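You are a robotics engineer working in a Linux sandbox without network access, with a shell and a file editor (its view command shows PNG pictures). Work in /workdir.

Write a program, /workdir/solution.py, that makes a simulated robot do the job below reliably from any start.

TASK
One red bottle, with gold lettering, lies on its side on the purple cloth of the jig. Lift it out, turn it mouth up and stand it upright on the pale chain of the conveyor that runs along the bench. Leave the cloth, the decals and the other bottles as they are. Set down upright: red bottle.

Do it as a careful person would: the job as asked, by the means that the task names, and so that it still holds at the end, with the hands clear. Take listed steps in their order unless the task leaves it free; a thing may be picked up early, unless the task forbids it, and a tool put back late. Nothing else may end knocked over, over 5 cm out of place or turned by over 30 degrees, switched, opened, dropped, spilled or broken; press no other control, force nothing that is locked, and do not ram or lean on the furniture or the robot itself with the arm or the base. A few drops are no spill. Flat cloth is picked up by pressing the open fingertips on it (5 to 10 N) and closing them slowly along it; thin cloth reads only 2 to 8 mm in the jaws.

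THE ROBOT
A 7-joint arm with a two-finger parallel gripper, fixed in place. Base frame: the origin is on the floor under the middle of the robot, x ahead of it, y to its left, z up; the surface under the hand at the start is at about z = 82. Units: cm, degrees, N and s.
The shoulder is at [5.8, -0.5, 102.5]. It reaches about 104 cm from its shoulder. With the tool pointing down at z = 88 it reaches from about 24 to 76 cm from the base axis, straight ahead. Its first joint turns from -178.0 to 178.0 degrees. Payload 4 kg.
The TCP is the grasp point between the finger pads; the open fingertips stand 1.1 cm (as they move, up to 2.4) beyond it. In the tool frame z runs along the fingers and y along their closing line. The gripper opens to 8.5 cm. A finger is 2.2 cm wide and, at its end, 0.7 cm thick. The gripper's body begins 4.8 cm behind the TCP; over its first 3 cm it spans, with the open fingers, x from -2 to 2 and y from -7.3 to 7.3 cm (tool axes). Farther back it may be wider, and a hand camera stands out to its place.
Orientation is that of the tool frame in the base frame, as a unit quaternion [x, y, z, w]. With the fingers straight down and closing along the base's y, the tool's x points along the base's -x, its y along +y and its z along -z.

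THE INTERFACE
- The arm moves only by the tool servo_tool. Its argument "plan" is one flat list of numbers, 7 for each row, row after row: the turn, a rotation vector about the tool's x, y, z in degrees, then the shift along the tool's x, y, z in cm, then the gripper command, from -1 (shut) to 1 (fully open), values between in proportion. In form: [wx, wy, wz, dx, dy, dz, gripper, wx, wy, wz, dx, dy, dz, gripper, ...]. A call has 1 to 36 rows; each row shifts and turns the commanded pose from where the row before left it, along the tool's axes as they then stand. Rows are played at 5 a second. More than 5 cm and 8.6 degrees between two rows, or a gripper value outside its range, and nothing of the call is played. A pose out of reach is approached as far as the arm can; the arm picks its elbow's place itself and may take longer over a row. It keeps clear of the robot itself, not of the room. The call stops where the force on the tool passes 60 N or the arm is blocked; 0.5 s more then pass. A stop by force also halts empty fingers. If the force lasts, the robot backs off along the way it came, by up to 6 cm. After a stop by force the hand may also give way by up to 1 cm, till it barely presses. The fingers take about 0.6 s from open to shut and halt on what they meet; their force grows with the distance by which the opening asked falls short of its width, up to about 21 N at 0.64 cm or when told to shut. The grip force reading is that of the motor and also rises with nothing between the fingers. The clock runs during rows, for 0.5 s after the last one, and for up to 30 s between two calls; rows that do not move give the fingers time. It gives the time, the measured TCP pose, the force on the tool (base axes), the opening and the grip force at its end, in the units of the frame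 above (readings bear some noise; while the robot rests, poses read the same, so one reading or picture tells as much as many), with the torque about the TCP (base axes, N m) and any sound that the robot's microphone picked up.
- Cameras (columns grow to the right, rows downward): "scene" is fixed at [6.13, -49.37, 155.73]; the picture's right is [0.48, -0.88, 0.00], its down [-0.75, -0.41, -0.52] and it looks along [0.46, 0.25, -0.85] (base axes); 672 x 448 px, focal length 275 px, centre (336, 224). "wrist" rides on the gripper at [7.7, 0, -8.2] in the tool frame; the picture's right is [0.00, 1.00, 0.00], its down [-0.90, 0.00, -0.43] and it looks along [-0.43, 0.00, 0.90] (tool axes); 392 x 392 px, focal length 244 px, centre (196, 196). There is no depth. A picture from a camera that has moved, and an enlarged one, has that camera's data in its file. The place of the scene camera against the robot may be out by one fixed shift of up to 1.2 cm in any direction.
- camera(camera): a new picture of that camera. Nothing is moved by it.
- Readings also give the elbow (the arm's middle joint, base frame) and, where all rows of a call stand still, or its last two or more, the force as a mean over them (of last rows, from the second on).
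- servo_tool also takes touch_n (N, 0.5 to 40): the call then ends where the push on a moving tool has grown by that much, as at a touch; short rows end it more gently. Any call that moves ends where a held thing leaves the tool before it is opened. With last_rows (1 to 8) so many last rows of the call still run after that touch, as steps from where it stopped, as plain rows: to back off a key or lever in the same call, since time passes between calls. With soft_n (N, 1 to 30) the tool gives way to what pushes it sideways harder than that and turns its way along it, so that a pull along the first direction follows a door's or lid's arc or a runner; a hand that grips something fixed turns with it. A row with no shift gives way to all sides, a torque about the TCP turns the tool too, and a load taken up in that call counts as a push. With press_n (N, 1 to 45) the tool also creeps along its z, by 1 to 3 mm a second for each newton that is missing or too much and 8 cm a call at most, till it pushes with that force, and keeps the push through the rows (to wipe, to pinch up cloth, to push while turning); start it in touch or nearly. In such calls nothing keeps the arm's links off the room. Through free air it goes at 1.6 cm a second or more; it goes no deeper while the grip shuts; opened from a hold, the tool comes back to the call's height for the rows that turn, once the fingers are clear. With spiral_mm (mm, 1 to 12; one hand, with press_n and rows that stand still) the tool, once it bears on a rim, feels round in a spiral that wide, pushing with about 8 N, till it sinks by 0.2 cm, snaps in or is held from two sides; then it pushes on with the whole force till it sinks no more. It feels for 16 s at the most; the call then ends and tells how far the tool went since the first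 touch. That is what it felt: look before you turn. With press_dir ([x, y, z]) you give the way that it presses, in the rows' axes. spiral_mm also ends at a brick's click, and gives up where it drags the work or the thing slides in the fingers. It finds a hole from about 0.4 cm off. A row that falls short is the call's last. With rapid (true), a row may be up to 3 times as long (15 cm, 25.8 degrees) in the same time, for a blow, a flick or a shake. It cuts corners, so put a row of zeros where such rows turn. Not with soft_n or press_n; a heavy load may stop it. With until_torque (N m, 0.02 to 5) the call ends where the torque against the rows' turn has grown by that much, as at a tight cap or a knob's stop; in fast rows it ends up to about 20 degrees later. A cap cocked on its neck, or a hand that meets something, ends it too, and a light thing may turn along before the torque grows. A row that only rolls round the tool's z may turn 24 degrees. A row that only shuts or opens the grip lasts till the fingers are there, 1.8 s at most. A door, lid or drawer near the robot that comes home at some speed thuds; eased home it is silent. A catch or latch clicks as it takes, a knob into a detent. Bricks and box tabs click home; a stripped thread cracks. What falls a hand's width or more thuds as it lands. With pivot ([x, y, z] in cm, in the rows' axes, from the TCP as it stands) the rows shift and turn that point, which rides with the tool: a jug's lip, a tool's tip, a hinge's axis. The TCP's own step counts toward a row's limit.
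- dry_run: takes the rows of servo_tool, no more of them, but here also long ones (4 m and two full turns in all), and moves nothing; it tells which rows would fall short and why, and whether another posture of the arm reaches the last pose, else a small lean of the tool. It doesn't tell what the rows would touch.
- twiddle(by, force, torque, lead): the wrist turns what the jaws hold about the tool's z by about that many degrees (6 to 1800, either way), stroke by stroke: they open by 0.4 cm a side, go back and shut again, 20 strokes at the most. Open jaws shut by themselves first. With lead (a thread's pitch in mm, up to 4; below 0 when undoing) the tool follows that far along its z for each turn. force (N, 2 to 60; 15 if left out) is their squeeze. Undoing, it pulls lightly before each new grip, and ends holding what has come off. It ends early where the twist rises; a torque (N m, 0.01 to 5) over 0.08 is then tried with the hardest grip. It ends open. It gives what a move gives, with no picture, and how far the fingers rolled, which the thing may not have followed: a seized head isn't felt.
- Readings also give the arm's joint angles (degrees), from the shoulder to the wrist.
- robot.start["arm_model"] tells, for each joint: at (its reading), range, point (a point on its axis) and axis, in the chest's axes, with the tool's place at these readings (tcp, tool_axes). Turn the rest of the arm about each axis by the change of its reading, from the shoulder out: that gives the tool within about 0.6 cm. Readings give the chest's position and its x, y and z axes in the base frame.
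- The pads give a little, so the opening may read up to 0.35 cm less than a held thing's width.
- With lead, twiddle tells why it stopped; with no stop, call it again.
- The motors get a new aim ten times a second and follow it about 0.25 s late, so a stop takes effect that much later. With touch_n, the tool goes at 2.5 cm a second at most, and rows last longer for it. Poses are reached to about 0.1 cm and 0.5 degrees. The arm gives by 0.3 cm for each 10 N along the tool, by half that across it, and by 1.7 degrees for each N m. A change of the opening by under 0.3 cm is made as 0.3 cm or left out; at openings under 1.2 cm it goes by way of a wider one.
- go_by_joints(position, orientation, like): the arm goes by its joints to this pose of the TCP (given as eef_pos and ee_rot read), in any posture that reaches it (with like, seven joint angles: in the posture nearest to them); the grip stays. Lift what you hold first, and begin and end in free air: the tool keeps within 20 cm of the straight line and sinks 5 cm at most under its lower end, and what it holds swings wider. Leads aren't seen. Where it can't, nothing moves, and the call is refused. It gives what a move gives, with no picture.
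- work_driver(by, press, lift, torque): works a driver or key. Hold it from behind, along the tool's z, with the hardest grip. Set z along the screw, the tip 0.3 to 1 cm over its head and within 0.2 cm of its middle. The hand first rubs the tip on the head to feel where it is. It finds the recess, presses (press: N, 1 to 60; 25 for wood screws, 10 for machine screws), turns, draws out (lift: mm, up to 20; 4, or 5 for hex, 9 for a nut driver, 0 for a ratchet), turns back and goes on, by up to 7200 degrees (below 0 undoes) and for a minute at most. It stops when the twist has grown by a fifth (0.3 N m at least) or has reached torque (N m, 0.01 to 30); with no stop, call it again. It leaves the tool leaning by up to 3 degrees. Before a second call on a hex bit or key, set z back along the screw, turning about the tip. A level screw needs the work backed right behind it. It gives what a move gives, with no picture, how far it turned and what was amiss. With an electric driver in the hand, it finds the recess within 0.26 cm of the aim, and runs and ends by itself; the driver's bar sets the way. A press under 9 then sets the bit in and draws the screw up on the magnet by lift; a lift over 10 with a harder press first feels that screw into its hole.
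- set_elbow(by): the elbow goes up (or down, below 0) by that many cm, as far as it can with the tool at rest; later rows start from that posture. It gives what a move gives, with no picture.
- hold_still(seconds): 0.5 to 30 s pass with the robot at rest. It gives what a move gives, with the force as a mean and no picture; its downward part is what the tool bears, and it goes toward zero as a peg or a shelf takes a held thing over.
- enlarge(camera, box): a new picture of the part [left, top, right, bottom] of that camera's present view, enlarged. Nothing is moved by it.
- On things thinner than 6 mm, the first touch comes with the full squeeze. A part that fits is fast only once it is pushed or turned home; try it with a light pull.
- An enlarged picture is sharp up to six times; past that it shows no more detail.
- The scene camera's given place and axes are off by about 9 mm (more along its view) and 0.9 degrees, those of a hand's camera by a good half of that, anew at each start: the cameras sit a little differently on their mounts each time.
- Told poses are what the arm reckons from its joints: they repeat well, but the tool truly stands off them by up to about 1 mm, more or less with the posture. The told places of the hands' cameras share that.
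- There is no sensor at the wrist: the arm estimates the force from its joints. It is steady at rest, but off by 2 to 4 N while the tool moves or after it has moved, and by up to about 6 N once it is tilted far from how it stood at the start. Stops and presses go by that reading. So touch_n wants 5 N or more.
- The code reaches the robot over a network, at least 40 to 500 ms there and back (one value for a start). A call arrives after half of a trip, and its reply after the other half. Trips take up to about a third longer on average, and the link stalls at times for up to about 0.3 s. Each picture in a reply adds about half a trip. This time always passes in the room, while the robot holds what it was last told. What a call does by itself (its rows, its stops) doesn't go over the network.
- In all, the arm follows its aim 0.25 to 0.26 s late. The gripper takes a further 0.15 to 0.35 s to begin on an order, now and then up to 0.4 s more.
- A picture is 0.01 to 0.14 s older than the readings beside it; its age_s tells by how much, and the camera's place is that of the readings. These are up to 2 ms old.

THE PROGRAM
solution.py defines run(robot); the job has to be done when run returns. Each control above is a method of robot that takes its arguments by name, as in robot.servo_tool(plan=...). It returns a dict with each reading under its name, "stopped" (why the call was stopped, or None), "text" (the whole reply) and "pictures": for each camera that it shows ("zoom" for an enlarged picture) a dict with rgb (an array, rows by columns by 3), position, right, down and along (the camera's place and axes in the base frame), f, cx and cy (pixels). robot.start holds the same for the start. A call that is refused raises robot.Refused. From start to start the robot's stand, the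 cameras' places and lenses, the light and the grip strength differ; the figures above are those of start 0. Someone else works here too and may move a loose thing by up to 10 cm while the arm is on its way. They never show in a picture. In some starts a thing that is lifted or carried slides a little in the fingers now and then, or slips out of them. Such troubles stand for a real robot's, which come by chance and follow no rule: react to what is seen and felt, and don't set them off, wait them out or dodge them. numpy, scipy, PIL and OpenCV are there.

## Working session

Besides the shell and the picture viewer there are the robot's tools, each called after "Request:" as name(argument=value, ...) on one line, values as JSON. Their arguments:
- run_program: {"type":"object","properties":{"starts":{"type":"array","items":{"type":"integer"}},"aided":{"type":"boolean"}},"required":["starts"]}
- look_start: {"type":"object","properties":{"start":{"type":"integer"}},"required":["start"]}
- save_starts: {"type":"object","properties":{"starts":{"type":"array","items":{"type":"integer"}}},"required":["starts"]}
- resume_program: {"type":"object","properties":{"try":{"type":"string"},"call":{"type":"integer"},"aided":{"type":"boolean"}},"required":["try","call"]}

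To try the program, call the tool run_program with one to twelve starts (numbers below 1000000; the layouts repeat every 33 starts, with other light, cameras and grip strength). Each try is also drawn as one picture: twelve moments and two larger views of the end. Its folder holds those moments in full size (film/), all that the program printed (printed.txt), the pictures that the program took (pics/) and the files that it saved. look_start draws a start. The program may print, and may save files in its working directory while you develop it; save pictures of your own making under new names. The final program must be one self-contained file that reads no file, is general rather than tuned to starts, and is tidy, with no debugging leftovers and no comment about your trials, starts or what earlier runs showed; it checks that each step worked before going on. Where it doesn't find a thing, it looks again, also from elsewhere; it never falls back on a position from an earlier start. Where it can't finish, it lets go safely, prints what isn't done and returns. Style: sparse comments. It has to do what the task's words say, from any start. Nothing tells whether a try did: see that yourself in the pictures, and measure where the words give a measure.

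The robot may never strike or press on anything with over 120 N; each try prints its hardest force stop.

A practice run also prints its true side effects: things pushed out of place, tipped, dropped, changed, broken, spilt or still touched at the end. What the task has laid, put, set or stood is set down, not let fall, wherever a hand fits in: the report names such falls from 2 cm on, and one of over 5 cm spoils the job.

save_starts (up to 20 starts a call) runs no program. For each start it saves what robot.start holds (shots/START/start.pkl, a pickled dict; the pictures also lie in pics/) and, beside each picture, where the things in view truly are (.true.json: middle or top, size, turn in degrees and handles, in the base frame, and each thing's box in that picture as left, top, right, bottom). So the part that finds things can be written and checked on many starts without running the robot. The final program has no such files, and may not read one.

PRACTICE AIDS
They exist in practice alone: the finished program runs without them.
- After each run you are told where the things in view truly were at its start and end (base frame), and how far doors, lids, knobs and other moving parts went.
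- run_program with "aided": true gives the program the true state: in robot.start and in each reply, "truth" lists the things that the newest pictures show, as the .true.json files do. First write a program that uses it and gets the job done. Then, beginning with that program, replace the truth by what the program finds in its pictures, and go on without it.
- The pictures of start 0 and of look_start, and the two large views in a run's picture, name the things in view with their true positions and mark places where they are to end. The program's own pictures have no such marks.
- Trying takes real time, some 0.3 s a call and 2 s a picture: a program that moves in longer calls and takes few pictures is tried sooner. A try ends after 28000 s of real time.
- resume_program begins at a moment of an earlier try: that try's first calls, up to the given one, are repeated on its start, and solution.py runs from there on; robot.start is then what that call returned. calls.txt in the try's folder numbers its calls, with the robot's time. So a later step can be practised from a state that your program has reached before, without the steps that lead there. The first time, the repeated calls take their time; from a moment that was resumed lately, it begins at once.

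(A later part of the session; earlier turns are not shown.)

Request:
run_program(starts=[127,128,129,130,131,132])

```text
start 127: the program ran to its end; ended at 117 s after 56 calls; force stops 0; side effects: none; picture: runs/040_start127/film.png
truly, at the start (base frame, cm): red bottle with a gold name middle [25.7, -55.7, 88.5], turned -91.0 degrees; conveyor chain middle [73.5, -21.5, 84.4], turned -90.0 degrees; red bottle with a crooked band middle [40.8, -21.9, 92.4], turned -150.0 degrees; banded red bottle middle [27.5, -18.3, 92.4], turned 82.0 degrees; banded red bottle middle [45.0, -10.5, 92.4], turned -80.0 degrees; banded red bottle middle [20.3, -24.9, 92.4], turned 88.0 degrees; banded red bottle middle [55.5, -12.0, 92.4], turned -110.0 degrees; square gold decal middle [39.1, -32.4, 82.9], its own corners [[38.1, -30.4, 83.3], [37.1, -33.4, 82.7], [40.2, -34.3, 82.6], [41.1, -31.3, 83.1]], 100% lying open; clear film sheet middle [46.4, -32.7, 83.0], its own corners [[37.2, -26.0, 84.2], [37.2, -39.7, 82.5], [55.0, -38.6, 82.5], [56.2, -26.4, 84.1]], 100% lying open; square gold decal middle [38.5, -34.3, 82.7], its own corners [[37.7, -32.2, 82.9], [36.4, -35.1, 82.6], [39.4, -36.4, 82.5], [40.7, -33.5, 82.8]], 100% lying open; square gold decal middle [42.3, -34.0, 82.7], its own corners [[40.6, -32.5, 82.9], [40.8, -35.7, 82.6], [44.0, -35.5, 82.6], [43.8, -32.3, 82.9]], 100% lying open; clear film sheet middle [47.2, -35.8, 82.8], its own corners [[38.6, -29.0, 83.6], [37.1, -43.3, 82.5], [56.2, -42.8, 82.5], [56.8, -28.3, 83.7]], 100% lying open; square gold decal middle [49.0, -34.8, 82.6], its own corners [[47.8, -32.9, 82.8], [47.1, -36.0, 82.6], [50.2, -36.7, 82.5], [50.9, -33.6, 82.7]], 100% lying open; square gold decal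 middle [55.1, -33.0, 82.8], its own corners [[53.6, -31.3, 83.1], [53.4, -34.4, 82.6], [56.6, -34.6, 82.6], [56.8, -31.5, 83.0]], 100% lying open; gold name decal middle [48.4, -40.9, 82.5], its own corners [[52.8, -43.6, 82.5], [53.5, -40.1, 82.5], [43.9, -38.1, 82.5], [43.2, -41.6, 82.5]], 100% lying open; laser switch middle [33.5, -51.9, 130.3], turned to 25.0 degrees (shut -25.0, open 25.0)
truly, at the end (base frame, cm): red bottle with a gold name middle [73.8, -37.9, 95.8], turned -98.0 degrees; conveyor chain middle [73.5, -21.5, 84.4], turned -90.0 degrees; square gold decal middle [49.0, -34.8, 82.6], its own corners [[47.8, -32.9, 82.8], [47.1, -36.0, 82.6], [50.2, -36.7, 82.5], [50.9, -33.6, 82.7]], 100% lying open; gold name decal middle [48.4, -40.9, 82.5], its own corners [[52.8, -43.6, 82.5], [53.5, -40.1, 82.5], [43.9, -38.1, 82.5], [43.2, -41.6, 82.5]], 100% lying open; clear film sheet middle [47.2, -35.8, 82.8], its own corners [[38.6, -29.0, 83.6], [37.1, -43.3, 82.5], [56.2, -42.8, 82.5], [56.8, -28.3, 83.7]], 100% lying open; steel decal tray middle [47.6, -42.9, 82.9], turned -90.0 degrees; red bottle with a crooked band middle [40.8, -21.9, 92.4], turned -150.0 degrees; clear film sheet middle [46.4, -32.7, 83.0], its own corners [[37.2, -26.0, 84.2], [37.2, -39.7, 82.5], [55.0, -38.6, 82.5], [56.2, -26.4, 84.1]], 100% lying open; tray liner middle [47.5, -45.4, 82.5], its own corners [[38.8, -36.0, 82.5], [38.8, -54.2, 82.5], [56.0, -55.3, 82.4], [56.4, -36.1, 82.4]], 100% lying open; tray liner middle [46.9, -45.6, 82.4], its own corners [[38.0, -36.0, 82.4], [38.0, -54.6, 82.4], [55.5, -55.6, 82.4], [55.9, -36.0, 82.4]], 100% lying open; tray liner middle [46.9, -45.8, 82.4], its own corners [[37.0, -36.0, 82.4], [37.0, -55.0, 82.4], [56.5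, -56.0, 82.4], [56.9, -36.0, 82.4]], 100% lying open; square gold decal middle [42.3, -34.0, 82.7], its own corners [[40.6, -32.5, 82.9], [40.8, -35.7, 82.6], [44.0, -35.5, 82.6], [43.8, -32.3, 82.9]], 100% lying open; banded red bottle middle [55.5, -12.0, 92.4], turned -110.0 degrees; gold name decal middle [43.0, -47.9, 82.5], its own corners [[37.9, -46.8, 82.4], [38.4, -50.3, 82.5], [48.1, -49.0, 82.5], [47.6, -45.4, 82.5]], 100% lying open; laser cord middle [47.4, -49.9, 139.8]; laser switch middle [33.5, -51.9, 130.3], turned to 25.0 degrees (shut -25.0, open 25.0)
truly, parts that move: laser switch turns from -25 (shut) to 25 (open) degrees: 25 at the start, 25 to 25 on the way, 25 at the end
Done: the red bottle stands upright on the chain.

start 128: the program ran to its end; ended at 106 s after 54 calls; force stops 0; side effects: none; picture: runs/040_start128/film.png
truly, at the start (base frame, cm): red bottle with a gold name middle [25.7, -55.7, 88.5], turned -91.0 degrees; conveyor chain middle [73.5, -21.5, 84.4], turned -90.0 degrees; red bottle with a crooked band middle [40.8, -21.9, 92.4], turned -150.0 degrees; banded red bottle middle [45.0, -10.5, 92.4], turned -80.0 degrees; banded red bottle middle [27.5, -18.3, 92.4], turned 82.0 degrees; banded red bottle middle [55.5, -12.0, 92.4], turned -110.0 degrees; banded red bottle middle [20.3, -24.9, 92.4], turned 88.0 degrees; square gold decal middle [39.1, -32.4, 82.9], its own corners [[38.1, -30.4, 83.3], [37.1, -33.4, 82.7], [40.2, -34.3, 82.6], [41.1, -31.3, 83.1]], 100% lying open; clear film sheet middle [46.4, -32.7, 83.0], its own corners [[37.2, -26.0, 84.2], [37.2, -39.7, 82.5], [55.0, -38.6, 82.5], [56.2, -26.4, 84.1]], 100% lying open; square gold decal middle [42.3,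 -34.0, 82.7], its own corners [[40.6, -32.5, 82.9], [40.8, -35.7, 82.6], [44.0, -35.5, 82.6], [43.8, -32.3, 82.9]], 100% lying open; square gold decal middle [38.5, -34.3, 82.7], its own corners [[37.7, -32.2, 82.9], [36.4, -35.1, 82.6], [39.4, -36.4, 82.5], [40.7, -33.5, 82.8]], 100% lying open; square gold decal middle [49.0, -34.8, 82.6], its own corners [[47.8, -32.9, 82.8], [47.1, -36.0, 82.6], [50.2, -36.7, 82.5], [50.9, -33.6, 82.7]], 100% lying open; clear film sheet middle [47.2, -35.8, 82.8], its own corners [[38.6, -29.0, 83.6], [37.1, -43.3, 82.5], [56.2, -42.8, 82.5], [56.8, -28.3, 83.7]], 100% lying open; square gold decal middle [55.1, -33.0, 82.8], its own corners [[53.6, -31.3, 83.1], [53.4, -34.4, 82.6], [56.6, -34.6, 82.6], [56.8, -31.5, 83.0]], 100% lying open; gold name decal middle [48.4, -40.9, 82.5], its own corners [[52.8, -43.6, 82.5], [53.5, -40.1, 82.5], [43.9, -38.1, 82.5], [43.2, -41.6, 82.5]], 100% lying open; gold name decal middle [47.6, 2.8, 82.0], its own corners [[42.6, 4.3, 82.0], [42.8, 0.7, 82.0], [52.6, 1.2, 82.0], [52.4, 4.8, 82.0]], 100% lying open
truly, at the end (base frame, cm): red bottle with a gold name middle [74.5, -37.3, 95.8], turned -89.0 degrees; conveyor chain middle [73.5, -21.5, 84.4], turned -90.0 degrees; square gold decal middle [55.1, -33.0, 82.8], its own corners [[53.6, -31.3, 83.1], [53.4, -34.4, 82.6], [56.6, -34.6, 82.6], [56.8, -31.5, 83.0]], 100% lying open; square gold decal middle [49.0, -34.8, 82.6], its own corners [[47.8, -32.9, 82.8], [47.1, -36.0, 82.6], [50.2, -36.7, 82.5], [50.9, -33.6, 82.7]], 100% lying open; gold name decal middle [48.4, -40.9, 82.5], its own corners [[52.8, -43.6, 82.5], [53.5, -40.1, 82.5], [43.9, -38.1, 82.5], [43.2, -41.6, 82.5]], 100% lying open; clear film sheet middle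 [47.2, -35.8, 82.8], its own corners [[38.6, -29.0, 83.6], [37.1, -43.3, 82.5], [56.2, -42.8, 82.5], [56.8, -28.3, 83.7]], 100% lying open; red bottle with a crooked band middle [40.8, -21.9, 92.4], turned -150.0 degrees; clear film sheet middle [46.4, -32.7, 83.0], its own corners [[37.2, -26.0, 84.2], [37.2, -39.7, 82.5], [55.0, -38.6, 82.5], [56.2, -26.4, 84.1]], 100% lying open; steel decal tray middle [47.6, -42.9, 82.9], turned -90.0 degrees; tray liner middle [47.5, -45.4, 82.5], its own corners [[38.8, -36.0, 82.5], [38.8, -54.2, 82.5], [56.0, -55.3, 82.4], [56.4, -36.1, 82.4]], 100% lying open; tray liner middle [46.9, -45.6, 82.4], its own corners [[38.0, -36.0, 82.4], [38.0, -54.6, 82.4], [55.5, -55.6, 82.4], [55.9, -36.0, 82.4]], 100% lying open; tray liner middle [46.9, -45.8, 82.4], its own corners [[37.0, -36.0, 82.4], [37.0, -55.0, 82.4], [56.5, -56.0, 82.4], [56.9, -36.0, 82.4]], 100% lying open; banded red bottle middle [55.5, -12.0, 92.4], turned -110.0 degrees; square gold decal middle [42.3, -34.0, 82.7], its own corners [[40.6, -32.5, 82.9], [40.8, -35.7, 82.6], [44.0, -35.5, 82.6], [43.8, -32.3, 82.9]], 100% lying open; gold name decal middle [51.6, -52.1, 82.5], its own corners [[46.4, -51.3, 82.5], [47.1, -54.8, 82.5], [56.7, -53.0, 82.7], [56.1, -49.5, 82.5]], 100% lying open; gold name decal middle [43.0, -47.9, 82.5], its own corners [[37.9, -46.8, 82.4], [38.4, -50.3, 82.5], [48.1, -49.0, 82.5], [47.6, -45.4, 82.5]], 100% lying open
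truly, parts that move: laser switch turns from -25 (shut) to 25 (open) degrees: 25 at the start, 25 to 25 on the way, 25 at the end
Done: the red bottle stands upright on the chain.

start 129: the program ran to its end; ended at 113 s after 62 calls; force stops 0; side effects: none; picture: runs/040_start129/film.png
truly, at the start (base frame, cm): red bottle with a gold name middle [25.7, -55.7, 88.5], turned -91.0 degrees; conveyor chain middle [73.5, -21.5, 84.4], turned -90.0 degrees; banded red bottle middle [20.3, -24.9, 92.4], turned 88.0 degrees; banded red bottle middle [27.5, -18.3, 92.4], turned 82.0 degrees; purple cloth middle [19.2, -56.3, 84.3], its own corners [[11.8, -48.6, 81.4], [10.2, -62.9, 82.2], [26.3, -64.9, 82.7], [28.3, -49.2, 83.4]], 85% lying open; red bottle with a crooked band middle [40.8, -21.9, 92.4], turned -150.0 degrees; square gold decal middle [38.6, -34.3, 82.7], its own corners [[37.7, -32.2, 82.9], [36.4, -35.1, 82.6], [39.4, -36.4, 82.5], [40.7, -33.5, 82.8]], 100% lying open; square gold decal middle [39.1, -32.4, 82.9], its own corners [[38.1, -30.4, 83.3], [37.1, -33.4, 82.7], [40.2, -34.3, 82.6], [41.1, -31.3, 83.1]], 100% lying open; square gold decal middle [42.3, -34.0, 82.7], its own corners [[40.6, -32.5, 82.9], [40.8, -35.7, 82.6], [44.0, -35.5, 82.6], [43.8, -32.3, 82.9]], 100% lying open
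truly, at the end (base frame, cm): red bottle with a gold name middle [72.8, -37.9, 95.8], turned -90.0 degrees; conveyor chain middle [73.5, -21.5, 84.4], turned -90.0 degrees; square gold decal middle [55.1, -32.9, 82.8], its own corners [[53.7, -31.3, 83.1], [53.4, -34.4, 82.6], [56.6, -34.6, 82.6], [56.8, -31.5, 83.0]], 100% lying open; square gold decal middle [49.0, -34.8, 82.6], its own corners [[47.8, -32.8, 82.8], [47.1, -35.9, 82.6], [50.2, -36.7, 82.5], [51.0, -33.6, 82.7]], 100% lying open; gold name decal middle [48.4, -40.9, 82.5], its own corners [[52.8, -43.6, 82.5], [53.5, -40.1, 82.5], [43.9, -38.1, 82.5], [43.2, -41.6, 82.5]], 100% lying open; clear film sheet middle [47.2, -35.8, 82.8], its own corners [[38.6, -28.9, 83.6], [37.1, -43.2, 82.5], [56.2, -42.8, 82.5], [56.8, -28.3, 83.7]], 100% lying open; red bottle with a crooked band middle [40.8, -21.9, 92.4], turned -150.0 degrees; clear film sheet middle [46.4, -32.7, 83.0], its own corners [[37.2, -26.0, 84.2], [37.2, -39.7, 82.5], [55.1, -38.6, 82.5], [56.2, -26.4, 84.1]], 100% lying open; steel decal tray middle [47.6, -42.9, 82.9], turned -90.0 degrees; tray liner middle [47.5, -45.4, 82.5], its own corners [[38.9, -36.0, 82.5], [38.8, -54.2, 82.5], [56.0, -55.3, 82.4], [56.4, -36.1, 82.4]], 100% lying open; tray liner middle [46.9, -45.6, 82.4], its own corners [[38.1, -36.0, 82.4], [38.1, -54.6, 82.4], [55.5, -55.6, 82.4], [55.9, -36.0, 82.4]], 100% lying open; tray liner middle [46.9, -45.8, 82.4], its own corners [[37.1, -36.0, 82.4], [37.1, -55.0, 82.4], [56.5, -56.0, 82.4], [56.9, -36.0, 82.4]], 100% lying open; square gold decal middle [42.3, -34.0, 82.7], its own corners [[40.6, -32.5, 82.9], [40.8, -35.7, 82.6], [44.0, -35.5, 82.6], [43.8, -32.3, 82.9]], 100% lying open; banded red bottle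 middle [55.5, -12.0, 92.4], turned -110.0 degrees; gold name decal middle [43.0, -47.9, 82.5], its own corners [[37.9, -46.8, 82.4], [38.4, -50.3, 82.5], [48.1, -49.0, 82.5], [47.6, -45.4, 82.5]], 100% lying open; square gold decal middle [39.1, -32.4, 82.9], its own corners [[38.1, -30.4, 83.3], [37.1, -33.4, 82.7], [40.2, -34.3, 82.6], [41.1, -31.3, 83.1]], 100% lying open
truly, parts that move: emergency stop slides from 0 (shut) to 9 (open) mm: 0 at the start, 0 to 0 on the way, 0 at the end; laser switch turns from -25 (shut) to 25 (open) degrees: 25 at the start, 25 to 25 on the way, 25 at the end
Done: the red bottle stands upright on the chain.

start 130: the program ran to its end; ended at 91 s after 52 calls; force stops 0; side effects: none; picture: runs/040_start130/film.png
truly, at the start (base frame, cm): red bottle with a gold name middle [25.7, -55.7, 88.5], turned -91.0 degrees; conveyor chain middle [73.5, -21.5, 84.4], turned -90.0 degrees; banded red bottle middle [20.3, -24.9, 92.4], turned 88.0 degrees; banded red bottle middle [27.5, -18.3, 92.4], turned 82.0 degrees; purple cloth middle [19.2, -56.3, 84.3], its own corners [[11.8, -48.6, 81.4], [10.2, -62.9, 82.2], [26.3, -64.9, 82.7], [28.3, -49.2, 83.4]], 85% lying open; red bottle with a crooked band middle [40.8, -21.9, 92.4], turned -150.0 degrees; laser plug middle [45.6, -52.1, 128.5], turned 90.0 degrees; square gold decal middle [38.5, -34.3, 82.7], its own corners [[37.7, -32.2, 82.9], [36.4, -35.1, 82.6], [39.4, -36.4, 82.5], [40.7, -33.5, 82.8]], 100% lying open; square gold decal middle [39.1, -32.4, 82.9], its own corners [[38.1, -30.4, 83.3], [37.1, -33.4, 82.7], [40.2, -34.3, 82.6], [41.1, -31.3, 83.1]], 100% lying open; square gold decal middle [42.3, -34.0, 82.7], its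 own corners [[40.6, -32.5, 82.9], [40.8, -35.7, 82.6], [44.0, -35.5, 82.6], [43.8, -32.3, 82.9]], 100% lying open; laser cord middle [47.4, -49.9, 139.8]
truly, at the end (base frame, cm): red bottle with a gold name middle [73.9, -38.5, 95.8], turned -98.0 degrees; conveyor chain middle [73.5, -21.5, 84.4], turned -90.0 degrees; laser plug middle [45.6, -52.1, 128.5], turned 90.0 degrees; clear film sheet middle [47.2, -35.8, 82.8], its own corners [[38.6, -29.0, 83.6], [37.1, -43.3, 82.5], [56.2, -42.8, 82.5], [56.8, -28.3, 83.7]], 100% lying open; steel decal tray middle [47.6, -42.9, 82.9], turned -90.0 degrees; clear film sheet middle [46.4, -32.7, 83.0], its own corners [[37.2, -26.0, 84.2], [37.2, -39.7, 82.5], [55.0, -38.6, 82.5], [56.2, -26.4, 84.1]], 100% lying open; tray liner middle [47.5, -45.4, 82.5], its own corners [[38.8, -36.0, 82.5], [38.8, -54.2, 82.5], [56.0, -55.3, 82.4], [56.4, -36.1, 82.4]], 100% lying open; red bottle with a crooked band middle [40.8, -21.9, 92.4], turned -150.0 degrees; banded red bottle middle [55.5, -12.0, 92.4], turned -110.0 degrees; laser cord middle [47.4, -49.9, 139.8]; banded red bottle middle [45.0, -10.5, 92.4], turned -80.0 degrees; banded red bottle middle [27.5, -18.3, 92.4], turned 82.0 degrees; banded red bottle middle [20.3, -24.9, 92.4], turned 88.0 degrees
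truly, parts that move: laser switch turns from -25 (shut) to 25 (open) degrees: 25 at the start, 25 to 25 on the way, 25 at the end
Done: the red bottle stands upright on the chain.

start 131: the program ran to its end; ended at 100 s after 54 calls; force stops 0; side effects: none; picture: runs/040_start131/film.png
truly, at the start (base frame, cm): red bottle with a gold name middle [25.7, -55.7, 88.5], turned -91.0 degrees; conveyor chain middle [73.5, -21.5, 84.4], turned -90.0 degrees; red bottle with a crooked band middle [40.8, -21.9, 92.4], turned -150.0 degrees; laser switch middle [33.5, -51.9, 130.3], turned to 25.0 degrees (shut -25.0, open 25.0); banded red bottle middle [27.5, -18.3, 92.4], turned 82.0 degrees; banded red bottle middle [20.3, -24.9, 92.4], turned 88.0 degrees; banded red bottle middle [45.0, -10.5, 92.4], turned -80.0 degrees; square gold decal middle [39.1, -32.4, 82.9], its own corners [[38.1, -30.4, 83.3], [37.1, -33.4, 82.7], [40.2, -34.3, 82.6], [41.1, -31.3, 83.1]], 100% lying open; square gold decal middle [38.5, -34.3, 82.7], its own corners [[37.7, -32.2, 82.9], [36.4, -35.1, 82.6], [39.4, -36.4, 82.5], [40.7, -33.5, 82.8]], 100% lying open; square gold decal middle [42.3, -34.0, 82.7], its own corners [[40.6, -32.5, 82.9], [40.8, -35.7, 82.6], [44.0, -35.5, 82.6], [43.8, -32.3, 82.9]], 100% lying open; clear film sheet middle [46.4, -32.7, 83.0], its own corners [[37.2, -26.0, 84.2], [37.2, -39.7, 82.5], [55.0, -38.6, 82.5], [56.2, -26.4, 84.1]], 100% lying open; clear film sheet middle [47.2, -35.8, 82.8], its own corners [[38.6, -29.0, 83.6], [37.1, -43.3, 82.5], [56.2, -42.8, 82.5], [56.8, -28.3, 83.7]], 100% lying open; square gold decal middle [49.0, -34.8, 82.6], its own corners [[47.8, -32.9, 82.8], [47.1, -36.0,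 82.6], [50.2, -36.7, 82.5], [50.9, -33.6, 82.7]], 100% lying open; banded red bottle middle [55.5, -12.0, 92.4], turned -110.0 degrees; gold name decal middle [48.4, -40.9, 82.5], its own corners [[52.8, -43.6, 82.5], [53.5, -40.1, 82.5], [43.9, -38.1, 82.5], [43.2, -41.6, 82.5]], 100% lying open; steel decal tray middle [47.6, -42.9, 82.9], turned -90.0 degrees
truly, at the end (base frame, cm): red bottle with a gold name middle [74.0, -37.9, 95.8], turned -88.0 degrees; conveyor chain middle [73.5, -21.5, 84.4], turned -90.0 degrees; square gold decal middle [55.1, -33.0, 82.8], its own corners [[53.6, -31.3, 83.1], [53.4, -34.4, 82.6], [56.6, -34.6, 82.6], [56.8, -31.5, 83.0]], 100% lying open; square gold decal middle [49.0, -34.8, 82.6], its own corners [[47.8, -32.9, 82.8], [47.1, -36.0, 82.6], [50.2, -36.7, 82.5], [50.9, -33.6, 82.7]], 100% lying open; gold name decal middle [48.4, -40.9, 82.5], its own corners [[52.8, -43.6, 82.5], [53.5, -40.1, 82.5], [43.9, -38.1, 82.5], [43.2, -41.6, 82.5]], 100% lying open; clear film sheet middle [47.2, -35.8, 82.8], its own corners [[38.6, -29.0, 83.6], [37.1, -43.3, 82.5], [56.2, -42.8, 82.5], [56.8, -28.3, 83.7]], 100% lying open; steel decal tray middle [47.6, -42.9, 82.9], turned -90.0 degrees; clear film sheet middle [46.4, -32.7, 83.0], its own corners [[37.2, -26.0, 84.2], [37.2, -39.7, 82.5], [55.0, -38.6, 82.5], [56.2, -26.4, 84.1]], 100% lying open; red bottle with a crooked band middle [40.8, -21.9, 92.4], turned -150.0 degrees; tray liner middle [47.5, -45.4, 82.5], its own corners [[38.8, -36.0, 82.5], [38.8, -54.2, 82.5], [56.0, -55.3, 82.4], [56.4, -36.1, 82.4]], 100% lying open; tray liner middle [46.9, -45.6, 82.4], its own corners [[38.0, -36.0, 82.4], [38.0, -54.6, 82.4], [55.5, -55.6, 82.4], [55.9, -36.0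, 82.4]], 100% lying open; tray liner middle [46.9, -45.8, 82.4], its own corners [[37.0, -36.0, 82.4], [37.0, -55.0, 82.4], [56.5, -56.0, 82.4], [56.9, -36.0, 82.4]], 100% lying open; gold name decal middle [51.6, -52.1, 82.5], its own corners [[46.4, -51.3, 82.5], [47.1, -54.8, 82.5], [56.7, -53.0, 82.7], [56.1, -49.5, 82.5]], 100% lying open; square gold decal middle [42.3, -34.0, 82.7], its own corners [[40.6, -32.5, 82.9], [40.8, -35.7, 82.6], [44.0, -35.5, 82.6], [43.8, -32.3, 82.9]], 100% lying open; banded red bottle middle [55.5, -12.0, 92.4], turned -110.0 degrees; gold name decal middle [43.0, -47.9, 82.5], its own corners [[37.9, -46.8, 82.4], [38.4, -50.3, 82.5], [48.1, -49.0, 82.5], [47.6, -45.4, 82.5]], 100% lying open
truly, parts that move: laser switch turns from -25 (shut) to 25 (open) degrees: 25 at the start, 25 to 25 on the way, 25 at the end
Done: the red bottle stands upright on the chain.

start 132: the program ran to its end; ended at 138 s after 74 calls; force stops 0; side effects: none; picture: runs/040_start132/film.png
truly, at the start (base frame, cm): red bottle with a gold name middle [30.7, -50.7, 88.5], turned -91.0 degrees; conveyor chain middle [78.5, -16.5, 84.4], turned -90.0 degrees; red bottle with a crooked band middle [45.8, -16.9, 92.4], turned -150.0 degrees; banded red bottle middle [32.5, -13.3, 92.4], turned 82.0 degrees; square gold decal middle [44.1, -27.4, 82.9], its own corners [[43.1, -25.4, 83.3], [42.1, -28.4, 82.7], [45.2, -29.3, 82.6], [46.1, -26.3, 83.1]], 100% lying open; clear film sheet middle [51.4, -27.7, 83.0], its own corners [[42.2, -21.0, 84.2], [42.2, -34.7, 82.5], [60.1, -33.6, 82.5], [61.2, -21.4, 84.1]], 100% lying open; square gold decal middle [47.3, -29.0, 82.7], its own corners [[45.6, -27.5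, 82.9], [45.8, -30.7, 82.6], [49.0, -30.5, 82.6], [48.8, -27.3, 82.9]], 100% lying open; banded red bottle middle [50.0, -5.5, 92.4], turned -80.0 degrees; square gold decal middle [43.6, -29.3, 82.7], its own corners [[42.7, -27.2, 82.9], [41.4, -30.1, 82.6], [44.4, -31.4, 82.5], [45.7, -28.5, 82.8]], 100% lying open; clear film sheet middle [52.2, -30.8, 82.8], its own corners [[43.6, -23.9, 83.6], [42.1, -38.2, 82.5], [61.2, -37.8, 82.5], [61.8, -23.3, 83.7]], 100% lying open; square gold decal middle [54.0, -29.8, 82.6], its own corners [[52.8, -27.8, 82.8], [52.1, -30.9, 82.6], [55.2, -31.7, 82.5], [56.0, -28.6, 82.7]], 100% lying open; banded red bottle middle [60.5, -7.0, 92.4], turned -110.0 degrees; banded red bottle middle [25.3, -19.9, 92.4], turned 88.0 degrees; gold name decal middle [53.4, -35.9, 82.5], its own corners [[57.8, -38.6, 82.5], [58.5, -35.1, 82.5], [48.9, -33.1, 82.5], [48.2, -36.6, 82.5]], 100% lying open; square gold decal middle [60.1, -27.9, 82.8], its own corners [[58.7, -26.3, 83.1], [58.4, -29.4, 82.6], [61.6, -29.6, 82.6], [61.8, -26.5, 83.0]], 100% lying open; steel decal tray middle [52.6, -37.9, 82.9], turned -90.0 degrees
truly, at the end (base frame, cm): red bottle with a gold name middle [79.1, -33.0, 95.8], turned -107.0 degrees; conveyor chain middle [78.5, -16.5, 84.4], turned -90.0 degrees; square gold decal middle [60.1, -27.9, 82.8], its own corners [[58.7, -26.3, 83.1], [58.4, -29.4, 82.6], [61.6, -29.6, 82.6], [61.8, -26.5, 83.0]], 100% lying open; square gold decal middle [54.0, -29.8, 82.6], its own corners [[52.8, -27.8, 82.8], [52.1, -30.9, 82.6], [55.2, -31.7, 82.5], [56.0, -28.6, 82.7]], 100% lying open; gold name decal middle [53.4, -35.9, 82.5], its own corners [[57.8, -38.6, 82.5], [58.5, -35.1, 82.5], [48.9, -33.1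, 82.5], [48.2, -36.6, 82.5]], 100% lying open; clear film sheet middle [52.2, -30.8, 82.8], its own corners [[43.6, -23.9, 83.6], [42.1, -38.2, 82.5], [61.2, -37.8, 82.5], [61.8, -23.3, 83.7]], 100% lying open; steel decal tray middle [52.6, -37.9, 82.9], turned -90.0 degrees; clear film sheet middle [51.4, -27.7, 83.0], its own corners [[42.2, -21.0, 84.2], [42.2, -34.7, 82.5], [60.1, -33.6, 82.5], [61.2, -21.4, 84.1]], 100% lying open; red bottle with a crooked band middle [45.8, -16.9, 92.4], turned -150.0 degrees; tray liner middle [52.5, -40.4, 82.5], its own corners [[43.9, -31.0, 82.5], [43.8, -49.2, 82.5], [61.0, -50.3, 82.4], [61.4, -31.1, 82.4]], 100% lying open; tray liner middle [51.9, -40.6, 82.4], its own corners [[43.1, -31.0, 82.4], [43.1, -49.6, 82.4], [60.5, -50.6, 82.4], [60.9, -31.0, 82.4]], 100% lying open; tray liner middle [51.9, -40.8, 82.4], its own corners [[42.1, -31.0, 82.4], [42.1, -50.0, 82.4], [61.5, -51.0, 82.4], [61.9, -31.0, 82.4]], 100% lying open; square gold decal middle [47.3, -29.0, 82.7], its own corners [[45.6, -27.5, 82.9], [45.8, -30.7, 82.6], [49.0, -30.5, 82.6], [48.8, -27.3, 82.9]], 100% lying open; banded red bottle middle [60.5, -7.0, 92.4], turned -110.0 degrees; gold name decal middle [48.0, -42.9, 82.5], its own corners [[42.9, -41.8, 82.4], [43.4, -45.3, 82.5], [53.1, -44.0, 82.5], [52.6, -40.4, 82.5]], 100% lying open; square gold decal middle [43.6, -29.3, 82.7], its own corners [[42.7, -27.2, 82.9], [41.4, -30.1, 82.6], [44.4, -31.4, 82.5], [45.7, -28.5, 82.8]], 100% lying open
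truly, parts that move: laser switch turns from -25 (shut) to 25 (open) degrees: 25 at the start, 25 to 25 on the way, 25 at the end
Starting over: the bottle slipped out of the fingers.
Done: the red bottle stands upright on the chain.
```

```bash
cd /workdir && md5sum solution.py solution_v040.py && wc -l solution.py
```

```text
f9c67ef12c1b8259ae9c245b1c0072ed  solution.py
f9c67ef12c1b8259ae9c245b1c0072ed  solution_v040.py
864 solution.py
```

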